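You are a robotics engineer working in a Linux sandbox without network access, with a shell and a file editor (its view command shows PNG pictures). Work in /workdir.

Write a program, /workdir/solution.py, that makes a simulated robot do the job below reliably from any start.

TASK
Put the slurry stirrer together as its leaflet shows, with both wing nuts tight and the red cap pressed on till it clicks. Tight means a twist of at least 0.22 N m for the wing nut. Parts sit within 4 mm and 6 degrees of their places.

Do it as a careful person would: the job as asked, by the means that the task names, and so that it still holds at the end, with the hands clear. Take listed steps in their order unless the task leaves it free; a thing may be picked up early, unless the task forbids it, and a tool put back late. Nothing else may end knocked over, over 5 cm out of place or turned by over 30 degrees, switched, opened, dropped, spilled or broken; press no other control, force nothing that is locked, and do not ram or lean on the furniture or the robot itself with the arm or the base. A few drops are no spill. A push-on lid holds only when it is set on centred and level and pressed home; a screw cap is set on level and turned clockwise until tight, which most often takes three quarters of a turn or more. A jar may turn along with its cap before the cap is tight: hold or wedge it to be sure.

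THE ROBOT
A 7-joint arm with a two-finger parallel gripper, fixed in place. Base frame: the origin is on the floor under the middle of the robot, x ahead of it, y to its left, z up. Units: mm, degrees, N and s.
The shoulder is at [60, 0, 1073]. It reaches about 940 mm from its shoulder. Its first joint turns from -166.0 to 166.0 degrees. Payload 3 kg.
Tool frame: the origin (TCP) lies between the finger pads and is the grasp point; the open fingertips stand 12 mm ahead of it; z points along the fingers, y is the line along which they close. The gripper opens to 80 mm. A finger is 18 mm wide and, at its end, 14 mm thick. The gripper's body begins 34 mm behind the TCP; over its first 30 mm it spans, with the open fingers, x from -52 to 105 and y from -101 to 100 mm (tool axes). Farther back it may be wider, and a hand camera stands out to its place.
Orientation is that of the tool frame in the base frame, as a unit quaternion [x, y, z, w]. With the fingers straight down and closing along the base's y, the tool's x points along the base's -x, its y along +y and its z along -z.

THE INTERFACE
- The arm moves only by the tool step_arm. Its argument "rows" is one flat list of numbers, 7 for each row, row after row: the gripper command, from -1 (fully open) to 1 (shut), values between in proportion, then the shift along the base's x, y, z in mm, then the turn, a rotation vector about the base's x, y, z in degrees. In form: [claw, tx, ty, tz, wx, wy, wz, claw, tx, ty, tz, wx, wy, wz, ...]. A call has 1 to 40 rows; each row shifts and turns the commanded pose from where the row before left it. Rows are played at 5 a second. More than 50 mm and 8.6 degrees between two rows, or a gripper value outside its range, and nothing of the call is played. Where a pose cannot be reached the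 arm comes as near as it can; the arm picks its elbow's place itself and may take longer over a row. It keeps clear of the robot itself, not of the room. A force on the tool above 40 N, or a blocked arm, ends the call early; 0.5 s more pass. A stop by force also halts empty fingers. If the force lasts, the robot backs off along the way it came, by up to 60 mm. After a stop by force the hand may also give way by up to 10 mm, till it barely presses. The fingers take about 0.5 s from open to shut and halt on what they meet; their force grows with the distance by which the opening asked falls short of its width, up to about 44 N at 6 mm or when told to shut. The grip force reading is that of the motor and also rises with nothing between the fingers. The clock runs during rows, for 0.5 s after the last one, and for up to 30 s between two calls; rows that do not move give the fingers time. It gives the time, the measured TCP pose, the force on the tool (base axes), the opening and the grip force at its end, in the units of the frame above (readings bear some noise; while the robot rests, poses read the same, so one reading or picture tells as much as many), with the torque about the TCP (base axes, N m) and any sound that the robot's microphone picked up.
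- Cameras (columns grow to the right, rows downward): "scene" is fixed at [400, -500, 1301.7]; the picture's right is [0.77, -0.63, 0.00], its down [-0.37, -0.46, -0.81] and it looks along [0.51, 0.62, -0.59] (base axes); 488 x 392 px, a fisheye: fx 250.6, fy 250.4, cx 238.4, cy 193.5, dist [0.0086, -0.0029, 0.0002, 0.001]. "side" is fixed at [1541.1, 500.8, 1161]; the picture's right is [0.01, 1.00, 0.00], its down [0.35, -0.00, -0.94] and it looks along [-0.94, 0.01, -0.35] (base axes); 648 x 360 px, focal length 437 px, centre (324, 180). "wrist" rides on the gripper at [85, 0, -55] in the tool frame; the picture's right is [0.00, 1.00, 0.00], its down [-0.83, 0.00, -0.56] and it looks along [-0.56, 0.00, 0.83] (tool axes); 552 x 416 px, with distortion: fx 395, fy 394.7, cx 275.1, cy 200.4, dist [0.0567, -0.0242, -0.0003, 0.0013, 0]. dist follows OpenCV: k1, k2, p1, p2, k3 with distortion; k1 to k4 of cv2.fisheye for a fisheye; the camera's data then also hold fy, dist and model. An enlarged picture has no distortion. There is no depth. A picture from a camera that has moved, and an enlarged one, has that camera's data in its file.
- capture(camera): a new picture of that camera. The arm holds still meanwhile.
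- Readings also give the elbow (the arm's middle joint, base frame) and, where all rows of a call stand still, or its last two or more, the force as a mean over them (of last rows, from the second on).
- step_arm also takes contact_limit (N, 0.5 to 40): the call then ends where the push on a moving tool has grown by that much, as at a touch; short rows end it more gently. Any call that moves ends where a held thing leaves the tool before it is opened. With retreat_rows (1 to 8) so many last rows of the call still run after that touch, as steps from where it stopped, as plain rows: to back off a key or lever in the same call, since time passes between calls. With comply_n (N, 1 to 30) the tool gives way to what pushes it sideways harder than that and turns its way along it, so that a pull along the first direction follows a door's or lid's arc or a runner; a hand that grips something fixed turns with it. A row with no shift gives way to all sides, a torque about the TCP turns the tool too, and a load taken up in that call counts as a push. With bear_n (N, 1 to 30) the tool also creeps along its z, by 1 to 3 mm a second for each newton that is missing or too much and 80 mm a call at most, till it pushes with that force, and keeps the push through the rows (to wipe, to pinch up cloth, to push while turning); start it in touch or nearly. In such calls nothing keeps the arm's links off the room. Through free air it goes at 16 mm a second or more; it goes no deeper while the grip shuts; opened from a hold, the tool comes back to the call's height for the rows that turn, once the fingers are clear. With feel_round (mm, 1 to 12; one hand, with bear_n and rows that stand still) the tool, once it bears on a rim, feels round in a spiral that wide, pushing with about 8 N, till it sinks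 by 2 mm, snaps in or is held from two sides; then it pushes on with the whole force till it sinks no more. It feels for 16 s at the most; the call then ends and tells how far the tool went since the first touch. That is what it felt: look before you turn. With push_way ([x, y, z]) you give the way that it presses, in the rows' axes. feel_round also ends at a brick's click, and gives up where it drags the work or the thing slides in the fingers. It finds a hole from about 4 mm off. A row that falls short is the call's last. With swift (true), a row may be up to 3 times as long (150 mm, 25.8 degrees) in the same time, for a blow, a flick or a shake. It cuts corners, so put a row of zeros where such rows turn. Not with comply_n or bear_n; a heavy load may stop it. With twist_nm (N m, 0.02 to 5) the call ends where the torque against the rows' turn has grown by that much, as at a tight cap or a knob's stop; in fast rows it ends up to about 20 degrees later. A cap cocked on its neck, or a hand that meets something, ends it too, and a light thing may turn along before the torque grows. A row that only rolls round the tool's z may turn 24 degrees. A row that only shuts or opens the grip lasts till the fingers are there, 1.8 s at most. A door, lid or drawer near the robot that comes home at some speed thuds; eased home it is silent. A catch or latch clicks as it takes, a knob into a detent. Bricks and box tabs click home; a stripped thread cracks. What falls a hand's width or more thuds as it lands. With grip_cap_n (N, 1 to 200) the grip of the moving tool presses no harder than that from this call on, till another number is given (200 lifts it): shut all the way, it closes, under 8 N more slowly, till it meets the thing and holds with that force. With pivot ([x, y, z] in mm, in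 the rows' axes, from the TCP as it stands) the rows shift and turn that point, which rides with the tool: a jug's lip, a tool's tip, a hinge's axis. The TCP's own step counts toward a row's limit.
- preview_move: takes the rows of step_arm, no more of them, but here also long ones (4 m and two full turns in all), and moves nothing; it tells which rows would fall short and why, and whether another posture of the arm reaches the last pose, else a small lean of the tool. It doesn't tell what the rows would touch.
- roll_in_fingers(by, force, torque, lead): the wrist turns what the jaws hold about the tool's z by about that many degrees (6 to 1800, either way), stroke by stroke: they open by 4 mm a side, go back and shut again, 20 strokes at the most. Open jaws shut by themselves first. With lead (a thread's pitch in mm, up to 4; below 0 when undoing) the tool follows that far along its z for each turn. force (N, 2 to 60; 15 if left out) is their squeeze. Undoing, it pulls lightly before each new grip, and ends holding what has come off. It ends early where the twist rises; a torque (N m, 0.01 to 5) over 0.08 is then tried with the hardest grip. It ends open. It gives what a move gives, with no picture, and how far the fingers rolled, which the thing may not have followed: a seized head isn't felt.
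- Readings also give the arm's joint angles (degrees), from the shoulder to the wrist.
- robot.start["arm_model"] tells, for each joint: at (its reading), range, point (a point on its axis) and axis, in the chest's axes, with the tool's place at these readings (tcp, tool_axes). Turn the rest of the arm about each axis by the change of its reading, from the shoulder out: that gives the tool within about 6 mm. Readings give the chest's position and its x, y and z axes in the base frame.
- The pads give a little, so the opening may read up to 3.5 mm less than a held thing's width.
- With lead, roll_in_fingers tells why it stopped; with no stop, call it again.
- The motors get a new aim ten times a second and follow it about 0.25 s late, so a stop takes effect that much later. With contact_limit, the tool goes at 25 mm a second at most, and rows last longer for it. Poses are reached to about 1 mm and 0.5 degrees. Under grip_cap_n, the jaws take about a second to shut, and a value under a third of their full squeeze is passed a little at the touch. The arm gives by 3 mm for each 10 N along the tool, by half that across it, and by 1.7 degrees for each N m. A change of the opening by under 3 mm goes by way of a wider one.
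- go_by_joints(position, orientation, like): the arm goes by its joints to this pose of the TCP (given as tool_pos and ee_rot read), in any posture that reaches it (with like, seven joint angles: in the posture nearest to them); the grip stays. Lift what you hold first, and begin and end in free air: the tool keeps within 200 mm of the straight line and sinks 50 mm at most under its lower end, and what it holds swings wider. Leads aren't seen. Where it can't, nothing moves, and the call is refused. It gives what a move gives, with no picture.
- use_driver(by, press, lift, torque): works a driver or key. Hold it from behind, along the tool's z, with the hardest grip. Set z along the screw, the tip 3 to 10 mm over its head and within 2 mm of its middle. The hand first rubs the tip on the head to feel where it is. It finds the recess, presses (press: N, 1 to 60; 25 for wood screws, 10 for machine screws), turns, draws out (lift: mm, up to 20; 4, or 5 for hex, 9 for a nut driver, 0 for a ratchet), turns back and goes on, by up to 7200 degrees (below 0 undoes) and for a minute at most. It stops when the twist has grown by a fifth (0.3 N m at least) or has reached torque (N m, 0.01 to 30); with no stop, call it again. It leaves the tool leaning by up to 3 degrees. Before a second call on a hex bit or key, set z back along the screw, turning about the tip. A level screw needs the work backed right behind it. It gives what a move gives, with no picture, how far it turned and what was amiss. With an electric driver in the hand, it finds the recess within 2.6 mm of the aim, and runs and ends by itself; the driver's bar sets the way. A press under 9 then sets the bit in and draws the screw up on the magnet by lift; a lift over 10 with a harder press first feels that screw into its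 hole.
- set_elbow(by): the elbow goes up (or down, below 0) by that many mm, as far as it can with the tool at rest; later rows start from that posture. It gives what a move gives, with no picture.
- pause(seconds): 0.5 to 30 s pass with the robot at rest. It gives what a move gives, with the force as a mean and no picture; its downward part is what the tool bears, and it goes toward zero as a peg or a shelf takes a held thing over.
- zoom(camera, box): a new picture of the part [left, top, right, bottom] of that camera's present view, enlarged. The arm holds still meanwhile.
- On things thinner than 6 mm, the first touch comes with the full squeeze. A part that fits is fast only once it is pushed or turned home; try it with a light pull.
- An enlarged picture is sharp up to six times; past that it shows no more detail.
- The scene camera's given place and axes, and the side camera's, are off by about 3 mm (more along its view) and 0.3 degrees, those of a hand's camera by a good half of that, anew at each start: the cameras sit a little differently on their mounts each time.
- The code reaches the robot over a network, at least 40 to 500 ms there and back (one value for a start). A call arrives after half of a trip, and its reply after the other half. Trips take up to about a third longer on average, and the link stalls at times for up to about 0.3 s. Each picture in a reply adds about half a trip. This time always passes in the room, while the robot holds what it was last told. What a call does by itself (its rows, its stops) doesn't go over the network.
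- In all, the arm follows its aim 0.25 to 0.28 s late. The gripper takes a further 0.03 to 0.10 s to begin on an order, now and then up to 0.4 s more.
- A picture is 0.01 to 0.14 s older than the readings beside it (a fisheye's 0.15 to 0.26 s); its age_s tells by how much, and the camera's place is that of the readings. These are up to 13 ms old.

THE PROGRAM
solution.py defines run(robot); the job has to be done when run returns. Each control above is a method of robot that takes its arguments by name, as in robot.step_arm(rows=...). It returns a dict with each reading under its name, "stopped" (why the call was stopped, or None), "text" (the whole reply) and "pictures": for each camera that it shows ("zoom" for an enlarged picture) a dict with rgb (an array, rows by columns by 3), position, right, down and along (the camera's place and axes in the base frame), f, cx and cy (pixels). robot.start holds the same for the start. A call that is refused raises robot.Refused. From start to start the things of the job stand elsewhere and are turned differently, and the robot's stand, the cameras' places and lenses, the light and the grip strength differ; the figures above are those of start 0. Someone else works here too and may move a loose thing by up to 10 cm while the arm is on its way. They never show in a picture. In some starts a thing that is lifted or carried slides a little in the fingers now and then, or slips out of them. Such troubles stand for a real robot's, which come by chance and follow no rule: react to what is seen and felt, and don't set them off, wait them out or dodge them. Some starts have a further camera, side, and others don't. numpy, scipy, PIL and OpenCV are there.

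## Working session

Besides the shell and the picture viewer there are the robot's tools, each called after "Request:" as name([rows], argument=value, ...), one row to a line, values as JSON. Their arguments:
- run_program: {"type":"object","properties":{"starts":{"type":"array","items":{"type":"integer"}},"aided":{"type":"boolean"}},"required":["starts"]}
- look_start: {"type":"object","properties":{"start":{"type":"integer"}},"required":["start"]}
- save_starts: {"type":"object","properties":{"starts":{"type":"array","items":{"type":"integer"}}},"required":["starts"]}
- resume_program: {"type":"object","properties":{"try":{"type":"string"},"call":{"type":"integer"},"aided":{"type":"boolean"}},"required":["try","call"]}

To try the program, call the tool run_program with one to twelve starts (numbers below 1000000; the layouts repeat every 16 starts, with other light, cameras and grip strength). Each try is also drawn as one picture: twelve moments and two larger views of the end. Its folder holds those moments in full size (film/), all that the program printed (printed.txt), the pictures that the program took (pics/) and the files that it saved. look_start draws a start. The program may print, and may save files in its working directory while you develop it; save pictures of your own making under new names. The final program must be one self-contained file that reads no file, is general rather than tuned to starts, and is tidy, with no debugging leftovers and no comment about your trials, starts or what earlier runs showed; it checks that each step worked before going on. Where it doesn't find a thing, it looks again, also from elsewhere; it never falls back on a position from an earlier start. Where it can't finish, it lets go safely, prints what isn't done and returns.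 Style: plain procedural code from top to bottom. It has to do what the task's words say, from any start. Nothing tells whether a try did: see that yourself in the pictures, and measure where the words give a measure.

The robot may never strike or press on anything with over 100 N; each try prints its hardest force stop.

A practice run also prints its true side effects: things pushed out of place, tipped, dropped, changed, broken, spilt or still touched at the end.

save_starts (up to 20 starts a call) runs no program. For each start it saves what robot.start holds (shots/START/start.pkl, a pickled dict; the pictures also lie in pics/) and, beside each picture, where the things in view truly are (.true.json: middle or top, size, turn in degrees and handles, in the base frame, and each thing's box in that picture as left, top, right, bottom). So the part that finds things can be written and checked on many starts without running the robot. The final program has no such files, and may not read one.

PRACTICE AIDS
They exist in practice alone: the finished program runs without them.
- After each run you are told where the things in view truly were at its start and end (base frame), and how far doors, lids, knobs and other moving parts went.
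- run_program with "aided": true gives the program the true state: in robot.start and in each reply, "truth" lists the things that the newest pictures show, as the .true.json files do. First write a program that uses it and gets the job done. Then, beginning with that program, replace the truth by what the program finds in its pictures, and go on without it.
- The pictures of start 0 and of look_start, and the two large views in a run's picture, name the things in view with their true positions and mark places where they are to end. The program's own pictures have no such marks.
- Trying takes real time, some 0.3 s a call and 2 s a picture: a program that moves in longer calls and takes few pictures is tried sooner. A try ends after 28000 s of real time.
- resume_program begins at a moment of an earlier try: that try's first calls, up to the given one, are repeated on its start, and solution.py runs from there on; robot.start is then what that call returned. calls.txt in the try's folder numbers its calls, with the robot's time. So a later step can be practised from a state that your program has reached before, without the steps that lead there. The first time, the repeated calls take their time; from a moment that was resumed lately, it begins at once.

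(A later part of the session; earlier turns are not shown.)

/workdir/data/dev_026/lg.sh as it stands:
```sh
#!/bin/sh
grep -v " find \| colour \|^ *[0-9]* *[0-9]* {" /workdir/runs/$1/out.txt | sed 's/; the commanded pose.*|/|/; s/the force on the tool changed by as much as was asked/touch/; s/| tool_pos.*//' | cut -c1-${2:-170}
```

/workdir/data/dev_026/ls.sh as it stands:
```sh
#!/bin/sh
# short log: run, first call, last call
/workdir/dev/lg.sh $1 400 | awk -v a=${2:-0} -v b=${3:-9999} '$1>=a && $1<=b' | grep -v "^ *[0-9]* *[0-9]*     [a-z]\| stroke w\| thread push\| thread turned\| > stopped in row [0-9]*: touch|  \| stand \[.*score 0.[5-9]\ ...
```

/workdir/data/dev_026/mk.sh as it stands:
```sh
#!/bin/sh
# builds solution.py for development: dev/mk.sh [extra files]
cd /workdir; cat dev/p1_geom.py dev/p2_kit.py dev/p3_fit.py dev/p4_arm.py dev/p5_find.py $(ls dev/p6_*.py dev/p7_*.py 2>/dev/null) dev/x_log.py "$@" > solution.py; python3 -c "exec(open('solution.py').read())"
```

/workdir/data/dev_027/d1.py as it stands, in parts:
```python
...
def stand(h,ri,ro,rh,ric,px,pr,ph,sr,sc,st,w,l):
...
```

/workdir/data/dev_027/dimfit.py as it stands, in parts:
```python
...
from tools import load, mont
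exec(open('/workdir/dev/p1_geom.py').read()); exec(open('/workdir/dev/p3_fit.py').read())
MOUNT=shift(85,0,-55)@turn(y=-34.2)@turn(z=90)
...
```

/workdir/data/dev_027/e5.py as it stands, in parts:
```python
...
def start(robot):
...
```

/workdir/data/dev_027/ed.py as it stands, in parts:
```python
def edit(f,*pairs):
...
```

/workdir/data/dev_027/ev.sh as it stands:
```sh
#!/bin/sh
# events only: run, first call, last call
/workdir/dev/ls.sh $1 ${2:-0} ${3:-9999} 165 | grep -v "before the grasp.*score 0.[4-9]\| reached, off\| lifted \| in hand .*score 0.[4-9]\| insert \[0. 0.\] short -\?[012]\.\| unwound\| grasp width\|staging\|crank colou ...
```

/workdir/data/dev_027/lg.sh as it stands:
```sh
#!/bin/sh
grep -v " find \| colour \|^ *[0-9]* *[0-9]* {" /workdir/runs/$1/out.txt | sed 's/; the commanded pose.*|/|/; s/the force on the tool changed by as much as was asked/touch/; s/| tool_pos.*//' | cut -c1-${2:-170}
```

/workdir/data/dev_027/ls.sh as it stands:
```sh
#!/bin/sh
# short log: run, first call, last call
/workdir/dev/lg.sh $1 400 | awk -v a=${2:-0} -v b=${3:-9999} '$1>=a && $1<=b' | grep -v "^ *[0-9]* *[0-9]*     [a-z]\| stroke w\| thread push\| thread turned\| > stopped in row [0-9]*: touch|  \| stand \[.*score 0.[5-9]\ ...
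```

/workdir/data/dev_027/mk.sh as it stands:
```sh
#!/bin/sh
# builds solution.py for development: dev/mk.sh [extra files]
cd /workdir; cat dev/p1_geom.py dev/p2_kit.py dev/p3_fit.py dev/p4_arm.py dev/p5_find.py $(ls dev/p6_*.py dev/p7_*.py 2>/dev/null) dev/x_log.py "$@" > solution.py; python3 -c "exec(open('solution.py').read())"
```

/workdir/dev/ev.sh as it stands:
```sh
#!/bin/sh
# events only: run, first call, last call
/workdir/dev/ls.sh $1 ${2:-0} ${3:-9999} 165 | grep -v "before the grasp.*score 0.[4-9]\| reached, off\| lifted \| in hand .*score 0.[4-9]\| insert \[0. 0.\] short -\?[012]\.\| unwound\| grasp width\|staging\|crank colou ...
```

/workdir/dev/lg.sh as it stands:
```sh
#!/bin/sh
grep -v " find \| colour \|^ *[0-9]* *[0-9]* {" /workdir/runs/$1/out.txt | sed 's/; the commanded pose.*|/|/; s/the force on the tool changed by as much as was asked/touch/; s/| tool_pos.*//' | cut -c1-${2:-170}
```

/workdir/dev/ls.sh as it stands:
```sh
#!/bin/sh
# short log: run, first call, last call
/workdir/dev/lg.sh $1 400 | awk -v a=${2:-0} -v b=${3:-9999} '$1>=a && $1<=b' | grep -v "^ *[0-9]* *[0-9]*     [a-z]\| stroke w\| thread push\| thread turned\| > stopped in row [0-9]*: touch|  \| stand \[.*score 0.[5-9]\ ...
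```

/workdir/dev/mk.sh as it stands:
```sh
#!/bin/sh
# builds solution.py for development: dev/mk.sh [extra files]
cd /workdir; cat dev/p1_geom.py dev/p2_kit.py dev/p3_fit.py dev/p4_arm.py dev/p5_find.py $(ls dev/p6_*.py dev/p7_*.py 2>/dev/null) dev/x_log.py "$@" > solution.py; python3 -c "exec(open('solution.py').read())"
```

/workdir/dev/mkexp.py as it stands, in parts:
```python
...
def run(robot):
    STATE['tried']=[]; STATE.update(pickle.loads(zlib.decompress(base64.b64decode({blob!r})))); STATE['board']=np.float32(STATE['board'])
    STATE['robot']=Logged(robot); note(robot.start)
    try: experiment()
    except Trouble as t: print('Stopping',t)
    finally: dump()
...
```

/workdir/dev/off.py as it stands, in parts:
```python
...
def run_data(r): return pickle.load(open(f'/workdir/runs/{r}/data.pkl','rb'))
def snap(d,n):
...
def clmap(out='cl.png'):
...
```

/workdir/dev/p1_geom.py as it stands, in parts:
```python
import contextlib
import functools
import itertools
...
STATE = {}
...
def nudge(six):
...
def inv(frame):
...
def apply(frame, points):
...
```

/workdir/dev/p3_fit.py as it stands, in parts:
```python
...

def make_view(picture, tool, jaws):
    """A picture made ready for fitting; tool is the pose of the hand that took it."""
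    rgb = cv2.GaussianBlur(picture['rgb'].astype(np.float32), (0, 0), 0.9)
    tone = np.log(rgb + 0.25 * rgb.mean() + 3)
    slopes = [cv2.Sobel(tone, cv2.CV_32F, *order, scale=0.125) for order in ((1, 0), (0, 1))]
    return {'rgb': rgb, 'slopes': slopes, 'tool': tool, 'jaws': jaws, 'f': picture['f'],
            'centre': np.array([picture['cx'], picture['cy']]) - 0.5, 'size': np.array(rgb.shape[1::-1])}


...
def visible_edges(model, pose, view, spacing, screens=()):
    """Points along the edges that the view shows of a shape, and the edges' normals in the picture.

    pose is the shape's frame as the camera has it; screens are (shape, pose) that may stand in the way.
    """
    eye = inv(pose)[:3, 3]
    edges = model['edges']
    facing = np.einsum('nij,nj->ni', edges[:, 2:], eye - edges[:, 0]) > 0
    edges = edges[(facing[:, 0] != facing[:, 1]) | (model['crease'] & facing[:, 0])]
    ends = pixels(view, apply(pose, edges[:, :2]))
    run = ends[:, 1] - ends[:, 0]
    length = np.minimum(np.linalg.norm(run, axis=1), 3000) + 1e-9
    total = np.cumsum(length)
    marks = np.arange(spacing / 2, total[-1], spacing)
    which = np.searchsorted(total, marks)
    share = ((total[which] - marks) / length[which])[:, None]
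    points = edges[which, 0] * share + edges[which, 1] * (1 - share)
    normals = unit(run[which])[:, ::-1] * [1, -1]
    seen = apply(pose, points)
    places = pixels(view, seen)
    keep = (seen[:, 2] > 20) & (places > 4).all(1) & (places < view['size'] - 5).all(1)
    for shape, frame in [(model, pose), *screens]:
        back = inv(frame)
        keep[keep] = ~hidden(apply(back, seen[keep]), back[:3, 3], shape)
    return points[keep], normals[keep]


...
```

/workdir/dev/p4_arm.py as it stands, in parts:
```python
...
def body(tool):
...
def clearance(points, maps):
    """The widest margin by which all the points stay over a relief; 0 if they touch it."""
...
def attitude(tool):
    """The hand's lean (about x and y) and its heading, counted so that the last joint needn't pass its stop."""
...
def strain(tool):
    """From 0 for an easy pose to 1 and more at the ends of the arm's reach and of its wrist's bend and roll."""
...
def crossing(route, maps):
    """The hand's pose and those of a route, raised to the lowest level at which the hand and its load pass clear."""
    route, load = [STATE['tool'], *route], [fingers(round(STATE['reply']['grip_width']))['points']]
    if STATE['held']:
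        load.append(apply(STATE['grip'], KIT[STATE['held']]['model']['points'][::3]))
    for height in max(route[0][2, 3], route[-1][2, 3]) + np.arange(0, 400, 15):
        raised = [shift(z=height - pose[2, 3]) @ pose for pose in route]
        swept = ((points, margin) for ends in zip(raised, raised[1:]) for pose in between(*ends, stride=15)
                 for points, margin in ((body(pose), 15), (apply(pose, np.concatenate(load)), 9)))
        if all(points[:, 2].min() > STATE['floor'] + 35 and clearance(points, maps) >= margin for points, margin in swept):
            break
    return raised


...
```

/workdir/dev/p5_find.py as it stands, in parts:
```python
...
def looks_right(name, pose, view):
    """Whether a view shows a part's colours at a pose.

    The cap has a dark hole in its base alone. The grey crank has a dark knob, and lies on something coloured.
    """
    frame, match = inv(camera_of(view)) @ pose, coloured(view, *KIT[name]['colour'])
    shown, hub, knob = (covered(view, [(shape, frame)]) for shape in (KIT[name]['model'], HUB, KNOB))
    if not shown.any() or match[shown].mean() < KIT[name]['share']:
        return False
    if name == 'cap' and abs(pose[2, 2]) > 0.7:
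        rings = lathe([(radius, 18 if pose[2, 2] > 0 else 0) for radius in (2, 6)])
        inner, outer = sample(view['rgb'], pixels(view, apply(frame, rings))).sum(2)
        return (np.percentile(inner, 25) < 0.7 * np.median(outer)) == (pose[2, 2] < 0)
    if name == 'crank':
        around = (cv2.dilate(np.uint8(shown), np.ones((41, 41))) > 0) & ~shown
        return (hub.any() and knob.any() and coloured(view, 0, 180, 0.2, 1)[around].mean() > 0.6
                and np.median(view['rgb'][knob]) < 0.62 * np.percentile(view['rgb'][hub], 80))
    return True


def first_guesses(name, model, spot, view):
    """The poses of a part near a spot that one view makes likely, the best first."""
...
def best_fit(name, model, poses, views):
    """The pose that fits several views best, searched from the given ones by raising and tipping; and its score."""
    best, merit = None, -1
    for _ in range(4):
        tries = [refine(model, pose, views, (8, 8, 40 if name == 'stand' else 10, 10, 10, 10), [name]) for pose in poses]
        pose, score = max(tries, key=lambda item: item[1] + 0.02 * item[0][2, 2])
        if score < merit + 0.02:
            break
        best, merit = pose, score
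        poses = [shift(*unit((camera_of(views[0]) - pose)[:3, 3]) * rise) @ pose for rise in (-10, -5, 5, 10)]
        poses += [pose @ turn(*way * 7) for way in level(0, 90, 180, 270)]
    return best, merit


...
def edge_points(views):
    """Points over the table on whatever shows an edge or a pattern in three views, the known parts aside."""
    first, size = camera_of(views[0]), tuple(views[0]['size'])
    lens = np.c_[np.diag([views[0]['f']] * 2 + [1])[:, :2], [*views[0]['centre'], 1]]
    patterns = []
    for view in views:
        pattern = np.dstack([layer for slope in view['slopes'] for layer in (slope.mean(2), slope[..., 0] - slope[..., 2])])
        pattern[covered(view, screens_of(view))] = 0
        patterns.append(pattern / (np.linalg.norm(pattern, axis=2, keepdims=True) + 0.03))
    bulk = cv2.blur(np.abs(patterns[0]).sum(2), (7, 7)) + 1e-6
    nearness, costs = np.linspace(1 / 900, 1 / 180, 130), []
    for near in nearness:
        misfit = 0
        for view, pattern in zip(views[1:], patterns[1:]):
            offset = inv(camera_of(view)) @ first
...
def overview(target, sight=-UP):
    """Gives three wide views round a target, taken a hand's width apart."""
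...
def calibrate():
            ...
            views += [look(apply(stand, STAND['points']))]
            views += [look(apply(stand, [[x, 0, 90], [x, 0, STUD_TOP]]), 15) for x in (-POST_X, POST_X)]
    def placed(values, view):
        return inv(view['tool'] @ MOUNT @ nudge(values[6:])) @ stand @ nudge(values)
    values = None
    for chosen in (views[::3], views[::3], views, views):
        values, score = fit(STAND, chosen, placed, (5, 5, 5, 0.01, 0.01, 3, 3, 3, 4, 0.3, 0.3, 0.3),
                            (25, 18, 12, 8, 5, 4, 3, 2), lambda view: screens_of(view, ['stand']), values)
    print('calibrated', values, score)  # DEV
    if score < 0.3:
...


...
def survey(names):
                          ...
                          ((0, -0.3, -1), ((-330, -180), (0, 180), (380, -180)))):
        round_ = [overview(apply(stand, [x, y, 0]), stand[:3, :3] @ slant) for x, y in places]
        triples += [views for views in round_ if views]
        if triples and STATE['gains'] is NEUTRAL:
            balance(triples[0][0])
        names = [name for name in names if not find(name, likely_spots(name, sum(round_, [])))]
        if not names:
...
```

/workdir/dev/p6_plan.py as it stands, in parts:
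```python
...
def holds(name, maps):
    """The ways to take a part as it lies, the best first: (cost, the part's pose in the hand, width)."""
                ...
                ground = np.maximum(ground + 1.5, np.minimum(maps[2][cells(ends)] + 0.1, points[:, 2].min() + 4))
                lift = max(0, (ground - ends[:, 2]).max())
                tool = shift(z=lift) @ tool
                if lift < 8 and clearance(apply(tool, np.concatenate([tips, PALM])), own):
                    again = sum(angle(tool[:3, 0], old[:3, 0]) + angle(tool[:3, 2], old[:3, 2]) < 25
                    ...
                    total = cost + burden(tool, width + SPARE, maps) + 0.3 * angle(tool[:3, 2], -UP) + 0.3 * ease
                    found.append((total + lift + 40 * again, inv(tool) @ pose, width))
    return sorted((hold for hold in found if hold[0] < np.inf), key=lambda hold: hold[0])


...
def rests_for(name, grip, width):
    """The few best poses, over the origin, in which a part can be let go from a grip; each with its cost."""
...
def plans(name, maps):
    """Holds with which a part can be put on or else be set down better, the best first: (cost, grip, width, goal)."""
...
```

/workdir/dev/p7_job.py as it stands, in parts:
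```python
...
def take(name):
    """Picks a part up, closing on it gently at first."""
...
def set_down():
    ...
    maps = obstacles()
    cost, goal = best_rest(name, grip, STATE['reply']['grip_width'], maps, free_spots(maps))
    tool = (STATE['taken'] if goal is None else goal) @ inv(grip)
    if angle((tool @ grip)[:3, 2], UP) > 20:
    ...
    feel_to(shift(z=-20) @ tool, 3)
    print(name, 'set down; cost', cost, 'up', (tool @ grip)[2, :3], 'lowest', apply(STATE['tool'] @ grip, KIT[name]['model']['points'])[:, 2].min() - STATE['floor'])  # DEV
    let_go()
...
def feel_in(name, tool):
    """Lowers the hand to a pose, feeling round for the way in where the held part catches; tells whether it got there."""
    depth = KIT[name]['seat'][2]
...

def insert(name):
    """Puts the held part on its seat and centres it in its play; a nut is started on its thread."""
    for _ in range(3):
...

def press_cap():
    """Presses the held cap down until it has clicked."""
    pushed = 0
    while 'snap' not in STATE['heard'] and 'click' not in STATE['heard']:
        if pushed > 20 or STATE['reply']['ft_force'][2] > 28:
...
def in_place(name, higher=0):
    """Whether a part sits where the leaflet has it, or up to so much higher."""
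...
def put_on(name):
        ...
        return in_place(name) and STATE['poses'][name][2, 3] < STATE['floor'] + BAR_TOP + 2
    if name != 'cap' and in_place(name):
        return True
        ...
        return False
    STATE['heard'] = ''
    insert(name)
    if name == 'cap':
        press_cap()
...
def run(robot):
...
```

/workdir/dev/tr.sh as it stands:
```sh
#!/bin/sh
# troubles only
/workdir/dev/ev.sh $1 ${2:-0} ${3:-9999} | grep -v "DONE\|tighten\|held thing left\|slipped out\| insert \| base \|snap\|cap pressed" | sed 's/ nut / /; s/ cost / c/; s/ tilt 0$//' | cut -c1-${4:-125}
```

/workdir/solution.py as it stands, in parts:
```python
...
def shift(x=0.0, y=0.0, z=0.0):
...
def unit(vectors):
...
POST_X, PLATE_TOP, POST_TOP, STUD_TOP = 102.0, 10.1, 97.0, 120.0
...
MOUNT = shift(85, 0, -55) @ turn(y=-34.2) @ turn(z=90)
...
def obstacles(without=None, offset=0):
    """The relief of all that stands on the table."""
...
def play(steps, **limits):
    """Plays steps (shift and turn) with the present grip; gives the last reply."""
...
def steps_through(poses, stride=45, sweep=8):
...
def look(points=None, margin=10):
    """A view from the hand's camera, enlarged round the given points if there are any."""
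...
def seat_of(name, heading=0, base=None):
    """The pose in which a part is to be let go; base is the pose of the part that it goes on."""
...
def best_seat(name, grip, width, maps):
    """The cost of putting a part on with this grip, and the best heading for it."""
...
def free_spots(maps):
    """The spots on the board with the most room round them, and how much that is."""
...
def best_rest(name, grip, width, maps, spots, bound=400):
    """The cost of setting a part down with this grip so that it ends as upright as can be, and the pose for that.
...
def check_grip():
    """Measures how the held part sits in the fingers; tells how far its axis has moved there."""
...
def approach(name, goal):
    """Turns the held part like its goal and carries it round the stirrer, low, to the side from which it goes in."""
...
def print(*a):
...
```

```bash
cd /workdir && python3 - <<'E'
exec(open('dev/ed.py').read())
edit('p1_geom.py',("import contextlib\n",'''"""Puts the slurry stirrer together: bowl, paddle, bar, two wing nuts, crank and cap.

Every part is found and measured by fitting its shape to the edges in the hand camera's pictures. It is taken with the
best hold that there is room for, stood upright first if need be, felt on to its seat, and looked at again there.
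"""
import contextlib
'''))
edit('p5_find.py',
("""        round_ = [overview(apply(stand, [x, y, 0]), stand[:3, :3] @ slant) for x, y in places]
        triples += [views for views in round_ if views]
""","""        fresh = [overview(apply(stand, [x, y, 0]), stand[:3, :3] @ slant) for x, y in places]
        triples += [views for views in fresh if views]
"""),("sum(round_, [])","sum(fresh, [])"),
("""15) for x in (-POST_X, POST_X)]
    def placed(values, view):
        return inv(view['tool'] @ MOUNT @ nudge(values[6:])) @ stand @ nudge(values)
    values = None
""","""15) for x in (-POST_X, POST_X)]

    def placed(values, view):
        return inv(view['tool'] @ MOUNT @ nudge(values[6:])) @ stand @ nudge(values)

    values = None
"""))
edit('p7_job.py',
("""    cost, goal = best_rest(name, grip, STATE['reply']['grip_width'], maps, free_spots(maps))
""","""    goal = best_rest(name, grip, STATE['reply']['grip_width'], maps, free_spots(maps))[1]
"""),("'set down; cost', cost, 'up'","'set down; planned', goal is not None, 'up'"),
("""def press_cap():
""","""def clicked():
    return 'snap' in STATE['heard'] or 'click' in STATE['heard']


def press_cap():
"""),
("while 'snap' not in STATE['heard'] and 'click' not in STATE['heard']:","while not clicked():"),
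("if name != 'cap' and in_place(name):","if in_place(name) and (name != 'cap' or clicked()):"),
("""    STATE['heard'] = ''
    insert(name)
""","""    insert(name)
"""),
("""        return True
    take(name)
""","""        return True
    STATE['heard'] = ''
    take(name)
"""))
E
cat > dev/mkfinal.py <<'E'
"""Builds the final solution.py (or the file given) and checks it for tidiness."""
import ast,sys,re,glob,builtins
text=''.join(open(f).read() for f in sorted(glob.glob('/workdir/dev/p[1-7]_*.py')))
text=''.join(l for l in text.splitlines(True) if not l.rstrip().endswith('# DEV'))
out=sys.argv[1] if len(sys.argv)>1 else '/workdir/solution.py'
open(out,'w').write(text); tree=ast.parse(text); print(out,len(text.splitlines()),'lines')
for i,l in enumerate(text.splitlines(),1):
    if len(l)>120 or l!=l.rstrip(): print('long',i,len(l),l.strip()[:60])
loads={n.id for n in ast.walk(tree) if isinstance(n,ast.Name) and isinstance(n.ctx,ast.Load)}
for node in tree.body:
    if isinstance(node,ast.FunctionDef):
        if node.name not in loads and node.name!='run': print('unused function',node.name)
        st={n.id for n in ast.walk(node) if isinstance(n,ast.Name) and isinstance(n.ctx,ast.Store)}|{a.arg for a in node.args.args}
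        ld={n.id for n in ast.walk(node) if isinstance(n,ast.Name) and isinstance(n.ctx,ast.Load)}
        if st-ld-{'_'}: print('unused in',node.name,st-ld-{'_'})
        sh=st&{n.name for n in tree.body if isinstance(n,ast.FunctionDef)}
        if sh: print('shadows in',node.name,sh)
    elif isinstance(node,ast.Assign):
        for n in ast.walk(node):
            if isinstance(n,ast.Name) and isinstance(n.ctx,ast.Store) and n.id not in loads: print('unused global',n.id)
for m in re.finditer(r'\n{4,}',text): print('blank lines at',text[:m.start()].count('\n'))
for m in re.finditer(r'[^\n]\n\n(# ---|def |class )',text): print('one blank line at',text[:m.start()].count('\n'),m[1])
exec(compile(text,out,'exec'),{})
E
python3 dev/mkfinal.py /tmp/final.py; grep -n "print" /tmp/final.py
```

```text
/tmp/final.py 1458 lines
long 515 123 if all(points[:, 2].min() > STATE['floor'] + 35 and clearanc
long 726 121 tries = [refine(model, pose, views, (8, 8, 40 if name == 'st
long 774 124 pattern = np.dstack([layer for slope in view['slopes'] for l
long 1252 122 """Lowers the hand to a pose, feeling round for the way in w
shadows in make_view {'jaws'}
shadows in visible_edges {'run'}
shadows in holds {'lift'}
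one blank line at 206 # ---
1414:            print(f'The {what}: {trouble}.')
1453:        print(f'Stopping: {trouble}.')
1458:    print('Not done: ' + ', '.join(missing) if missing else 'The stirrer is put together.')
```

```bash
cd /workdir && python3 - <<'E'
exec(open('dev/ed.py').read())
edit('p3_fit.py',
("def make_view(picture, tool, jaws):","def make_view(picture, tool, width):"),
("tool is the pose of the hand that took it.","tool is the pose of the hand that took it, and width its opening."),
("'jaws': jaws,","'jaws': width,"),
("""    run = ends[:, 1] - ends[:, 0]
    length = np.minimum(np.linalg.norm(run, axis=1), 3000) + 1e-9
""","""    course = ends[:, 1] - ends[:, 0]
    length = np.minimum(np.linalg.norm(course, axis=1), 3000) + 1e-9
"""),("unit(run[which])","unit(course[which])"))
s=open('dev/p3_fit.py').read(); open('dev/p3_fit.py','w').write('\n'+s)
edit('p4_arm.py',
("""        if all(points[:, 2].min() > STATE['floor'] + 35 and clearance(points, maps) >= margin for points, margin in swept):
""","""        if all(points[:, 2].min() > STATE['floor'] + 35 and clearance(points, maps) >= need for points, need in swept):
"""),("swept = ((points, margin) for ends","swept = ((points, need) for ends"),("for points, margin in ((body(pose), 15)","for points, need in ((body(pose), 15)"))
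edit('p5_find.py',
("""    best, merit = None, -1
""","""    best, merit, spread = None, -1, (8, 8, 40 if name == 'stand' else 10, 10, 10, 10)
"""),("views, (8, 8, 40 if name == 'stand' else 10, 10, 10, 10), [name]) for pose in poses]","views, spread, [name]) for pose in poses]"),
("""np.dstack([layer for slope in view['slopes'] for layer in (slope.mean(2), slope[..., 0] - slope[..., 2])])""",
"""np.dstack([layer for rgb in view['slopes'] for layer in (rgb.mean(2), rgb[..., 0] - rgb[..., 2])])"""))
edit('p6_plan.py',
("""                lift = max(0, (ground - ends[:, 2]).max())
                tool = shift(z=lift) @ tool
                if lift < 8 and""","""                rise = max(0, (ground - ends[:, 2]).max())
                tool = shift(z=rise) @ tool
                if rise < 8 and"""),("total + lift +","total + rise +"))
edit('p7_job.py',("Lowers the hand to a pose, feeling round for the way in where the held part catches; tells whether it got there.","Lowers the hand to a pose, feeling for the way in where the held part catches; tells whether it got there."))
E
python3 dev/mkfinal.py /tmp/final.py; python3 - <<'E'
exec(open('/tmp/final.py').read())
print(cKDTree(np.zeros((0,3))).query(np.zeros((0,3)),[25,700],distance_upper_bound=40)[0].shape)
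E
dev/mk.sh dev/x_drop.py dev/x_run.py; rm -rf data/dev_035; cp -r dev data/dev_035
```

```text
/tmp/final.py 1459 lines
(0, 2)
```

Request:
run_program(starts=[98,100,103,108], aided=true)

```text
start 98: the program ran to its end; ended at 944 s after 494 calls; force stops 0; side effects: none; picture: runs/035_start98/film.png
truly, at the start (base frame, mm): small stirrer bowl middle [223.0, 672.0, 795.0], turned -45.0 degrees; stirrer paddle middle [547.0, 377.0, 820.0], turned -25.0 degrees; bridge bar middle [271.0, 405.0, 766.0], turned -43.0 degrees; crank middle [282.0, 284.0, 779.0], turned 104.0 degrees; wing nut middle [151.0, 542.0, 772.0], turned 156.0 degrees; wing nut middle [59.0, 541.0, 772.0], turned 163.0 degrees; shaft cap middle [346.0, 243.0, 768.0], turned -159.0 degrees; plywood work board middle [342.0, 476.0, 754.0], turned -45.0 degrees; stirrer stand middle [377.0, 511.0, 819.0], turned -45.0 degrees; low brown carton middle [6.0, 819.0, 797.0], turned 135.0 degrees
truly, at the end (base frame, mm): small stirrer bowl middle [378.0, 512.0, 807.0], turned -30.0 degrees; stirrer paddle middle [377.0, 512.0, 836.0], turned 45.0 degrees; bridge bar middle [376.0, 511.0, 863.0], turned -45.0 degrees; crank middle [281.0, 283.0, 779.0], turned 105.0 degrees; wing nut middle [305.0, 583.0, 883.0], turned 151.0 degrees; wing nut middle [477.0, 358.0, 772.0], turned 140.0 degrees; shaft cap middle [346.0, 242.0, 768.0], turned -159.0 degrees; stirrer stand middle [377.0, 511.0, 819.0], turned -45.0 degrees; plywood work board middle [342.0, 476.0, 754.0], turned -45.0 degrees; stirrer leaflet middle [807.0, 136.0, 883.0], turned -28.0 degrees; charcoal lump middle [820.0, 491.0, 754.0], turned 135.0 degrees; starch lump middle [740.0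, 626.0, 754.0], turned -75.0 degrees

start 100: the program ran to its end; ended at 775 s after 373 calls; force stops 0; side effects: none; picture: runs/035_start100/film.png
truly, at the start (base frame, mm): small stirrer bowl middle [330.0, 707.0, 795.0], turned -45.0 degrees; stirrer paddle middle [735.0, 486.0, 818.0], turned -46.0 degrees; bridge bar middle [377.0, 441.0, 766.0], turned -43.0 degrees; crank middle [487.0, 209.0, 778.0], turned 173.0 degrees; wing nut middle [138.0, 590.0, 772.0], turned 139.0 degrees; wing nut middle [421.0, 315.0, 772.0], turned 103.0 degrees; shaft cap middle [345.0, 387.0, 768.0], turned 91.0 degrees; plywood work board middle [448.0, 511.0, 754.0], turned -45.0 degrees; stirrer stand middle [483.0, 547.0, 819.0], turned -45.0 degrees
truly, at the end (base frame, mm): small stirrer bowl middle [482.0, 547.0, 807.0], turned 105.0 degrees; stirrer paddle middle [482.0, 548.0, 836.0], turned -135.0 degrees; bridge bar middle [416.0, 481.0, 766.0], turned -45.0 degrees; crank middle [487.0, 209.0, 778.0], turned 173.0 degrees; wing nut middle [138.0, 590.0, 772.0], turned 139.0 degrees; wing nut middle [421.0, 315.0, 772.0], turned 103.0 degrees; shaft cap middle [345.0, 387.0, 768.0], turned 91.0 degrees; stirrer stand middle [483.0, 547.0, 819.0], turned -45.0 degrees

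start 103: the program ran to its end; ended at 779 s after 377 calls; force stops 0; side effects: none; picture: runs/035_start103/film.png
truly, at the start (base frame, mm): small stirrer bowl middle [330.0, 636.0, 795.0], turned -45.0 degrees; stirrer paddle middle [683.0, 402.0, 820.0], turned -134.0 degrees; bridge bar middle [377.0, 370.0, 766.0], turned -43.0 degrees; crank middle [625.0, 308.0, 782.0], turned 73.0 degrees; wing nut middle [213.0, 421.0, 763.0], turned 165.0 degrees; wing nut middle [159.0, 467.0, 763.0], turned -165.0 degrees; shaft cap middle [348.0, 283.0, 759.0], turned 175.0 degrees; plywood work board middle [448.0, 441.0, 754.0], turned -45.0 degrees; stirrer stand middle [483.0, 476.0, 819.0], turned -45.0 degrees
truly, at the end (base frame, mm): small stirrer bowl middle [482.0, 475.0, 807.0], turned -67.0 degrees; stirrer paddle middle [620.0, 444.0, 783.0], turned -161.0 degrees; bridge bar middle [377.0, 370.0, 766.0], turned -43.0 degrees; crank middle [625.0, 308.0, 782.0], turned 73.0 degrees; wing nut middle [213.0, 421.0, 763.0], turned 165.0 degrees; wing nut middle [159.0, 467.0, 763.0], turned -165.0 degrees; shaft cap middle [348.0, 283.0, 759.0], turned 175.0 degrees

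start 108: the program ran to its end; ended at 1191 s after 682 calls; force stops 0; side effects: none; picture: runs/035_start108/film.png
truly, at the start (base frame, mm): small stirrer bowl middle [259.0, 778.0, 795.0], turned -45.0 degrees; stirrer paddle middle [582.0, 483.0, 820.0], turned -25.0 degrees; bridge bar middle [260.0, 460.0, 765.0], turned -43.0 degrees; crank middle [523.0, 356.0, 782.0], turned -143.0 degrees; wing nut middle [98.0, 695.0, 772.0], turned 38.0 degrees; wing nut middle [306.0, 515.0, 772.0], turned -2.0 degrees; shaft cap middle [381.0, 367.0, 768.0], turned 58.0 degrees
truly, at the end (base frame, mm): small stirrer bowl middle [414.0, 617.0, 807.0], turned -30.0 degrees; stirrer paddle middle [415.0, 617.0, 836.0], turned -135.0 degrees; bridge bar middle [413.0, 618.0, 863.0], turned -45.0 degrees; crank middle [434.0, 597.0, 895.0], turned -46.0 degrees; wing nut middle [485.0, 545.0, 883.0], turned 60.0 degrees; wing nut middle [341.0, 689.0, 883.0], turned 77.0 degrees; shaft cap middle [415.0, 617.0, 898.0], turned -3.0 degrees; stirrer stand middle [413.0, 617.0, 819.0], turned -45.0 degrees; plywood work board middle [377.0, 582.0, 754.0], turned -45.0 degrees
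```

```bash
cd /workdir; for s in 98 100 103 108; do echo == $s; dev/tr.sh 035_start$s | head -32; done
```

```text
== 98
 84 138 bowl hold 7.60 [-0 -0 52] c11.54 pick [0 0 90] place [0 0 105] at [-0 -0 12]
 114 200 paddle hold 12 [-0 -0 94] c9.50 pick [0 0 20] place [-0 0 90] at [2 -1 15]
 141 248 bar hold 38 [-91 -0 17] c52.97 pick [-6 -4 137] place [-5 -5 135] at [-0 -0 97]
 177 308 first hold 42 [-0 -0 21] c14.46 pick [-0 0 66] place [-0 -0 195] at [-102 -0 118]
 297 512 second hold 18 [-0 -0 15] c22.57 pick [-0 0 163] place [-0 0 180] at [102 -0 118]
 313 551 FORCED DROP second [101 0 161] 0.10
 313 554 > None | : thud [0.4, 0.3, 0.3] 0.10
 351 615 second hold 23 [-3 7 12] c241.59 doubt 9 pick [19 5 106] place [48 23 -57] at [225 -82 23] tilt 96
 364 660 second in hand [-3.8 -4.18 13.77 -0.58 2.28 1.57] score 0.27
 367 679 second set down; planned True up [-1 0 0.03] lowest -11.58
 375 691 second hold 42 [-2 6 20] c125.05 pick [7 -12 31] place [-33 -41 132] at [-83 -151 4] tilt 24
 428 789 second hold 42 [-0 9 10] c282.40 doubt 12 pick [3 -35 184] place [5 -3 240] at [-84 -139 9] tilt 88
 476 891 second hold 42 [2 7 19] c235.88 doubt 9 pick [2 -7 198] place [-9 3 75] at [-157 -136 9] tilt 88
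 490 939 Stopping: the second could not be dealt with.
 494 944 Not done: second nut, crank, cap
== 100
 82 154 bowl hold 7.60 [-0 0 52] c12.62 pick [0 0 -7] place [-0 0 90] at [0 -0 12]
 96 192 FORCED DROP bowl [-220 7 112] 0
 134 258 bowl hold 7.60 [0 0 52] c12.45 pick [0 0 1] place [-0 0 90] at [0 -0 12]
 164 328 paddle hold 12 [-1 0 94] c37.97 pick [9 -10 224] place [-16 -16 135] at [-0 -2 16]
 194 390 bar hold 38 [-91 0 15] c54.42 pick [-4 -6 137] place [-5 -5 135] at [0 -0 97]
 208 424 FORCED DROP bar [-92 -76 179] 0
 208 428 > None | : thud [0.0, 0.0, 0.7] 0
 249 505 The bar: there is no room to take hold of it.
 289 589 The bar: there is no room to take hold of it.
 329 674 The bar: there is no room to take hold of it.
 369 759 The bar: there is no room to take hold of it.
 369 759 Stopping: the bar could not be dealt with.
 373 775 Not done: bar, first nut, second nut, crank, cap
== 103
 82 157 bowl hold 7.60 [-0 -0 52] c11.61 pick [0 0 7] place [-0 0 90] at [-0 0 12]
 94 194 FORCED DROP bowl [-222 6 112] 0
 132 261 bowl hold 7.60 [-0 -0 52] c11.61 pick [0 0 7] place [0 0 90] at [-0 0 12]
 145 304 FORCED DROP bowl [-223 7 111] 0
 183 371 bowl hold 7.60 [-0 0 52] c11.62 pick [-0 0 180] place [0 0 90] at [-0 0 12]
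 217 448 paddle hold 12 [0 -0 94] c7.27 pick [0 0 181] place [0 0 90] at [-0 -2 15]
 265 544 The paddle: there is no room to take hold of it.
 301 616 The paddle: there is no room to take hold of it.
 337 689 The paddle: there is no room to take hold of it.
 373 762 The paddle: there is no room to take hold of it.
 373 762 Stopping: the paddle could not be dealt with.
 377 779 Not done: paddle, bar, first nut, second nut, crank, cap
== 108
 88 147 bowl hold 7.60 [0 0 52] c21.82 pick [15 0 90] place [14 4 105] at [0 -0 12]
 120 207 paddle hold 12 [0 -0 94] c9.50 pick [0 -0 110] place [0 0 90] at [-1 -1 15]
 131 227 FORCED DROP paddle [200 -17 138] 0
 169 281 paddle hold 12 [0 -0 94] c7.40 pick [0 0 185] place [0 0 90] at [-1 -1 15]
 200 339 bar hold 38 [-36 -1 14] c32.78 pick [7 0 137] place [2 9 135] at [0 -0 97]
 233 392 first hold 42 [0 -0 21] c30.13 pick [8 0 88] place [-2 7 195] at [-102 -0 118]
 245 418 FORCED DROP first [-222 -38 140] 0
 245 423 > None | : thud [0.2, 0.7, -0.7] 0
 283 480 first hold 42 [0 -0 21] c22.88 pick [0 0 122] place [-0 0 195] at [-102 -0 118]
 386 661 second hold 42 [0 -0 21] c20.89 pick [6 5 128] place [0 7 180] at [102 -0 118]
 490 838 crank hold 21.80 [2 -0 15] c38.81 pick [10 -11 36] place [11 11 135] at [-1 -1 115]
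 505 874 crank set down; planned True up [-0.14 0 0.99] lowest 2.65
 513 885 crank hold 21.80 [0 0 15] c18.33 pick [0 0 -26] place [-0 0 135] at [-1 -1 115]
 523 911 FORCED DROP crank [223 -18 59] 0
 561 968 crank hold 21.80 [-0 0 15] c20.89 pick [-1 0 -23] place [-0 0 135] at [-1 -1 115]
 574 1007 crank in hand [0.26 0.04 -0.18 -0.82 0.3 0.12] score 0.35
 594 1037 cap hold 22 [-0 -0 16] c14.53 pick [0 1 197] place [-0 -0 120] at [-0 -1 132]
 607 1070 FORCED DROP cap [144 -80 192] 0
 607 1073 > None | : thud [-0.4, 0.5, 0.5] 0
 645 1124 cap hold 22 [0 -1 16] c28.19 pick [8 2 105] place [0 -7 0] at [-0 -1 131]
 682 1190 The stirrer is put together.
```

```bash
cd /workdir && dev/ls.sh 035_start98 351 494 150 | grep -v "find \|colour" | head -50; echo; dev/ls.sh 035_start103 217 266 150 | grep -v "find "; grep "score.*colour" runs/035_start103/out.txt | tail -4; grep "score.*colour" runs/035_start100/out.txt | tail -4
```

```text
 351 615 second nut hold 23 [-3. 7. 12.] cost 241.59 doubt 9 pick [19. 5. 106.] place [48. 23. -57.] at [225. -82. 23.] tilt 96
 356 647 second nut before the grasp [-0.31 0.58 0.16 -0.3 -0.27 0.36] score 0.59
 359 653 second nut reached, off by [-0.12 -1. -0.49 0.06 0.24 0.1] [0.0, 0.5, -0.3]
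 361 656 second nut grasp width 23.70 of 23 force 12.30 [-1.1, -0.9, 0.4]
 363 660 second nut lifted 12.10 44.10 to [223. -23. 61.]
 364 660 second nut in hand [-3.8 -4.18 13.77 -0.58 2.28 1.57] score 0.27
 367 679 second nut set down; planned True up [-1. 0. 0.03] lowest -11.58
 375 691 second nut hold 42 [-2. 6. 20.] cost 125.05 doubt 0 pick [7. -12. 31.] place [-33. -41. 132.] at [-83. -151. 4.] tilt 24
 380 712 second nut before the grasp [0.56 0.31 -0.73 0.25 -0.36 -0.29] score 0.59
 382 716 second nut reached, off by [-2.69 -0.18 -1.11 -0.31 0.02 0.37] [0.1, -0.2, 0.5]
 384 720 second nut grasp width 40.50 of 42 force 12.70 [0.6, 0.3, 0.3]
 386 723 second nut lifted 40.10 42.90 to [223. -95. 58.]
 387 723 second nut in hand [0.02 0.73 0.69 -0.03 0.07 0.02] score 0.58
 388 729 > stopped in row 21: the held thing left the tool| [-1.1, -0.1, -0.1] 0.00
 388 729 The second nut: it slipped out of the fingers.
 396 743 unwound [123.3, -0.4, -58.1, 123.7, -0.4, 56.2, 50.6] [70.7, -3.3, -5.5, 118.4, -0.4, 64.6, 50.4]
 428 789 second nut hold 42 [-0. 9. 10.] cost 282.40 doubt 12 pick [3. -35. 184.] place [5. -3. 240.] at [-84. -139. 9.] tilt 88
 433 818 second nut before the grasp [-0.73 0.44 -0.26 -0.27 0.32 -0.01] score 0.44
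 435 822 second nut reached, off by [-0.88 -0.04 1.3 0.12 0.06 0.01] [0.0, 0.1, -0.1]
 436 824 second nut grasp width 41.50 of 42 force 13.10 [0.5, 0.1, -0.3]
 438 828 > stopped in row 7: the held thing left the tool| [-0.4, -1.5, -1.1] 0.00
 438 828 The second nut: it slipped out of the fingers.
 476 891 second nut hold 42 [2. 7. 19.] cost 235.88 doubt 9 pick [2. -7. 198.] place [-9. 3. 75.] at [-157. -136. 9.] tilt 88
 481 924 second nut before the grasp [-1.12 0.29 0.07 1.46 0.45 0.33] score 0.55
 485 930 second nut reached, off by [0.57 -0.74 1.1 0.13 0.14 -0.15] [-0.3, -0.7, 0.2]
 486 932 second nut grasp width 40.60 of 42 force 12.10 [0.4, 0.1, 0.3]
 488 936 second nut lifted 40.10 42.50 to [222. -26. 104.]
 489 936 second nut in hand [-0.83 0.44 -0.06 -0.65 0.18 0.68] score 0.60
 490 939 > stopped in row 7: the held thing left the tool| : thud [-0.1, 0.5, 0.3] 0.20
 490 939 The second nut: it slipped out of the fingers.
 490 939 Stopping: the second nut could not be dealt with.
 494 944 Not done: second nut, crank, cap

 217 448 paddle hold 12 [0. -0. 94.] cost 7.27 doubt 0 pick [0. 0. 181.] place [0. 0. 90.] at [-0. -2. 15.] tilt 0
 221 464 paddle before the grasp [-0. 0.32 -0.29 -0.05 0.02 0.01] score 0.65
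 223 469 paddle reached, off by [0.45 1.34 -2.13 0.13 0.13 0.28] [-0.1, -0.2, -0.4]
 224 471 paddle grasp width 11.80 of 12 force 16.00 [-0.6, -0.2, 0.2]
 226 475 paddle lifted 11.20 42.00 to [193. 89. 124.]
 227 475 paddle in hand [-0.67 -1.09 -0.13 -0.14 -0.64 0.18] score 0.64
 228 481 > stopped in row 22: the held thing left the tool| [-1.7, 4.4, 3.9] 0.00
 228 481 The paddle: it slipped out of the fingers.
 265 544 The paddle: there is no room to take hold of it.
 265  544 paddle score 0.58 colour True tilt 111
 301  616 paddle score 0.59 colour True tilt 111
 337  689 paddle score 0.58 colour True tilt 111
 373  762 paddle score 0.57 colour True tilt 111
 249  505 bar score 0.49 colour True tilt 4
 289  589 bar score 0.48 colour True tilt 4
 329  674 bar score 0.51 colour True tilt 0
 369  759 bar score 0.50 colour True tilt 4
```

```bash
cd /workdir && cat dev/t_show.py; python3 - <<'E'
exec(open('/workdir/dev/off.py').read())
for r,lo,hi in (('035_start98',351,494),('035_start103',217,266),('035_start100',208,250)):
    d=run_data(r); print(r,[(e['n'],e['tag'][0][:5]) for e in d['log'] if lo<=e['n']<=hi and e['tag'][0] not in('overview','inspect')])
E
```

```text
# t_show.py out cols scale RUN:call[:name] ...   draws the logged zooms with all known models
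exec(open('/workdir/dev/off.py').read())
ims=[]; cache={}
for a in sys.argv[4:]:
    r,n=a.split(':')[:2]
    if r not in cache: cache[r]=run_data(r)
    e=min(cache[r]['log'],key=lambda e:abs(e['n']-int(n))); restore(e); v=view_of(e); im=v['raw'].copy()
    P=dict(STATE['poses'])
    if STATE['held']: P[STATE['held']]=v['tool']@STATE['grip']
    for k in a.split(':')[2:]:
        if k in P: draw(v,KIT[k]['model'],P[k],im)
    ims.append(label(im,'%s:%d %s'%(r[-2:],e['n'],e['tag'][0][:9])))
sheet(ims,int(sys.argv[2]),sys.argv[1],float(sys.argv[3]))
035_start98 [(356, 'last_'), (364, 'check'), (372, 'exami'), (374, 'exami'), (380, 'last_'), (387, 'check'), (425, 'exami'), (427, 'exami'), (433, 'last_'), (473, 'exami'), (475, 'exami'), (481, 'last_'), (489, 'check')]
035_start103 [(221, 'last_'), (227, 'check'), (263, 'exami'), (265, 'exami')]
035_start100 [(243, 'exami'), (245, 'exami'), (247, 'exami'), (249, 'exami')]
```

```bash
cd /workdir && python3 dev/t_show.py a.png 3 0.75 035_start98:364 035_start98:387 035_start98:489 035_start103:227 035_start103:263 035_start100:247; python3 - <<'E'
exec(open('/workdir/dev/off.py').read())
for r,lo,hi in (('035_start98',384,389),('035_start98',436,439),('035_start98',486,491),('035_start103',224,229)):
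    d=run_data(r); S=d['state']['poses']['stand']
    for j in d['joints']:
        if lo<=j[0]<=hi: print(r,j[0],j[1],apply(inv(S),j[2]).round(),j[5])
E
```

```text
035_start98 384 719.6 [ 224. -103.   14.] 40.5
035_start98 385 721.1 [ 224. -103.   14.] 40.1
035_start98 386 723.0 [224. -94.  59.] 40.1
035_start98 388 728.8 [ -61. -149.   75.] 0.0
035_start98 389 729.9 [ -60. -148.   75.] 14.2
035_start98 436 824.4 [  18. -174.   18.] 41.5
035_start98 437 825.8 [  18. -174.   18.] 40.9
035_start98 438 828.1 [ -88. -119.   94.] 0.0
035_start98 439 829.2 [ -86. -118.   95.] 13.8
035_start98 486 932.3 [  43. -138.   15.] 40.6
035_start98 487 933.2 [  43. -138.   15.] 40.1
035_start98 488 936.1 [222. -25. 104.] 40.1
035_start98 490 939.1 [223. -41. 105.] 0.2
035_start98 491 940.2 [223. -41. 106.] 13.9
035_start103 224 471.4 [193.  91.  91.] 11.8
035_start103 225 473.1 [194.  91.  91.] 11.2
035_start103 226 474.6 [194.  90. 123.] 11.2
035_start103 228 481.2 [ 136. -100.  168.] 0.0
035_start103 229 482.6 [ 140. -100.  166.] 13.7
```

View /workdir/v/a.png

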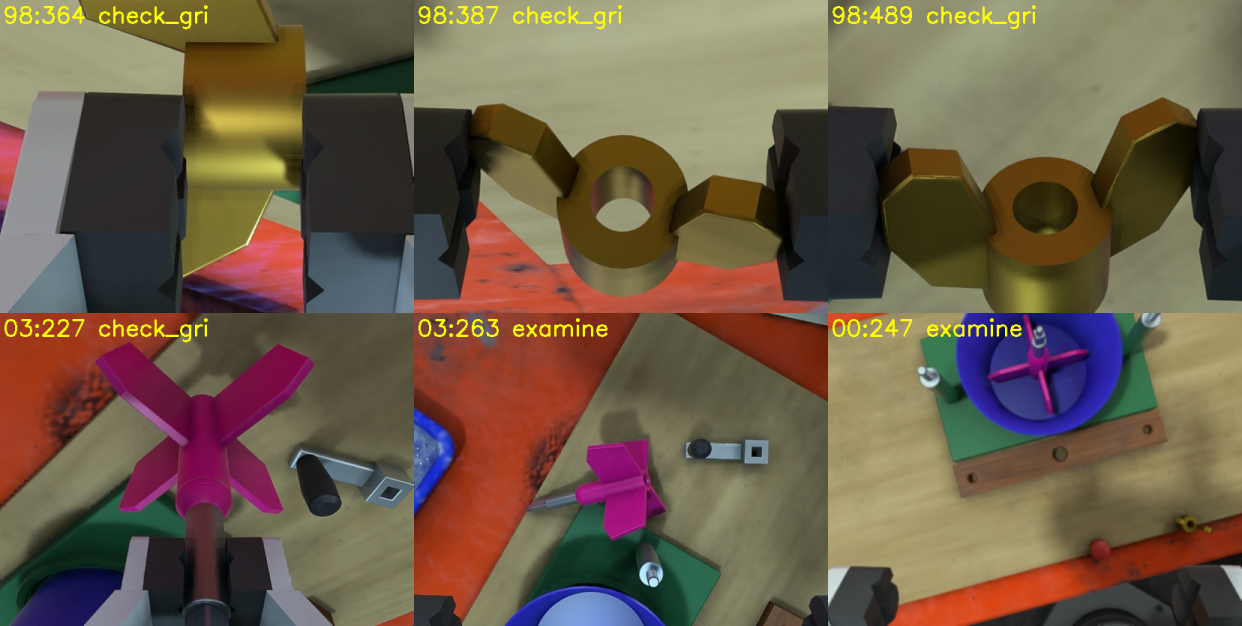

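```bash
cd /workdir && cat > /tmp/body.py <<'E'
def experiment():
    global move
    name='paddle'; S=STATE['poses']['stand']
    look()
    check_grip()
    def move(*goals):
        print('route',[apply(inv(S),g[:3,3]).round() for g in goals])
        steps=steps_through([STATE['tool'],*goals])
        for k in range(0,len(steps),2):
            r=play(steps[k:k+2]); print(k,apply(inv(S),STATE['tool'][:3,3]).round(),r['ft_force'],r['grip_width'])
    cost,heading=best_seat(name,STATE['grip'],STATE['reply']['grip_width'],obstacles())
    approach(name,shift(z=54.5+25)@seat_of(name,heading)@inv(STATE['grip']))
E
grep -n "^22[5-8] " runs/035_start103/calls.txt; python3 dev/mkexp.py 035_start103 217 227 /tmp/body.py; sed -i "s/STATE\['robot'\]=Logged(robot); note(robot.start)/STATE['robot']=Logged(robot); note(robot.start); STATE['claw']=1.0/" solution.py
```

```text
225:225 473.1 s step_arm
226:226 474.6 s step_arm
227:227 475.1 s zoom
228:228 481.2 s step_arm
[82, 94, 132, 145, 183, 216, 217, 228, 265, 301, 337, 373]
log 227 ('check_grip', 'take', 'put_on', 'fit_part', 'persist')
```

Request:
resume_program(try="035_start103", call=227, aided=true)

```text
start 103: the program ran to its end; ended at 489 s after 11 calls; force stops 0; side effects: none; picture: runs/036_start103/film.png
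truly, at the start (base frame, mm): small stirrer bowl middle [330.0, 636.0, 795.0], turned -45.0 degrees; stirrer paddle middle [683.0, 402.0, 820.0], turned -134.0 degrees; bridge bar middle [377.0, 370.0, 766.0], turned -43.0 degrees; crank middle [625.0, 308.0, 782.0], turned 73.0 degrees; wing nut middle [213.0, 421.0, 763.0], turned 165.0 degrees; wing nut middle [159.0, 467.0, 763.0], turned -165.0 degrees; shaft cap middle [348.0, 283.0, 759.0], turned 175.0 degrees; plywood work board middle [448.0, 441.0, 754.0], turned -45.0 degrees; stirrer stand middle [483.0, 476.0, 819.0], turned -45.0 degrees
truly, at the end (base frame, mm): small stirrer bowl middle [482.0, 475.0, 807.0], turned -67.0 degrees; stirrer paddle middle [618.0, 470.0, 783.0], turned -136.0 degrees; bridge bar middle [377.0, 370.0, 766.0], turned -43.0 degrees; crank middle [625.0, 308.0, 782.0], turned 73.0 degrees; wing nut middle [213.0, 421.0, 763.0], turned 165.0 degrees; wing nut middle [159.0, 467.0, 763.0], turned -165.0 degrees; shaft cap middle [348.0, 283.0, 759.0], turned 175.0 degrees; stirrer stand middle [483.0, 476.0, 819.0], turned -45.0 degrees; plywood work board middle [448.0, 441.0, 754.0], turned -45.0 degrees; starch lump middle [847.0, 590.0, 754.0], turned -75.0 degrees; stirrer leaflet middle [909.0, 96.0, 883.0], turned -27.0 degrees
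```

```bash
cd /workdir; cut -c1-200 runs/036_start103/out.txt
```

```text
   2  475 paddle in hand [-0.68 -1.14 -0.09 -0.07 -0.6   0.18] score 0.63
   2  475 route [array([194.,  90., 168.]), array([194.,  90., 168.]), array([195., -13., 168.]), array([149., -95., 168.]), array([  76., -139.,  168.]), array([   0., -140.,  168.])]
   3  479 0 [193.  89. 167.] [0.5, -0.3, -1.0] 11.50
   4  480 2 [193.  90. 167.] [0.3, -0.1, -0.7] 11.50
   5  482 4 [193.  89. 167.] [0.2, -0.8, -0.1] 11.50
   6  483 6 [193.  90. 167.] [-0.9, 0.1, -0.8] 11.50
   7  484 8 [193.  89. 168.] [0.1, 0.0, -0.9] 11.50
   8  486 10 [194.  90. 168.] [-0.2, 0.6, -0.8] 11.50
   9  487 12 [193.  90. 167.] [0.0, 0.1, -1.2] 11.50
  10  489 Stopping it slipped out of the fingers
```

```bash
cd /workdir && cat > /tmp/d.py <<'E'
exec(open('/workdir/dev/off.py').read())
d=run_data('035_start103'); snap(d,265); name='paddle'; STATE['held']=None
P=inv(STATE['poses']['stand'])@STATE['poses'][name]; print(P[:3,3],P[:3,2])
STATE['taken']=STATE['poses'][name]
for doubt in (0,):
    maps=obstacles(name); H=holds(name,maps); print(len(H))
    for c,g,w in H[:12]:
        t=STATE['poses'][name]@inv(g); print(round(c),w,inv(g)[:3,3].round(),attitude(t).round(),round(strain(t),2),best_seat(name,g,w,maps)[0],[round(r[0]) for r in rests_for(name,g,w)],round(best_rest(name,g,w,maps,free_spots(maps),900)[0]))
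    print([(apply(inv(STATE['poses']['stand']),s).round(),round(r)) for s,r in free_spots(maps)])
    print([round(p[0]) for p in plans(name,maps)])
clmap()
E
python3 /tmp/d.py; grep preview runs/035_start103/out.txt | head -5 | cut -c1-200
```

```text
[160.04  33.33  45.93] [-0.65  0.67 -0.36]
0
[(array([-223.,  -79.,    0.]), 100), (array([-223.,   -8.,    0.]), 98), (array([ 213., -144.,   -0.]), 74), (array([-247., -145.,    0.]), 73), (array([-193.,   56.,    0.]), 68), (array([-263.,   50.,    0.]), 58), (array([-179., -165.,    0.]), 57), (array([178., -83.,  -0.]), 54)]
[]
```

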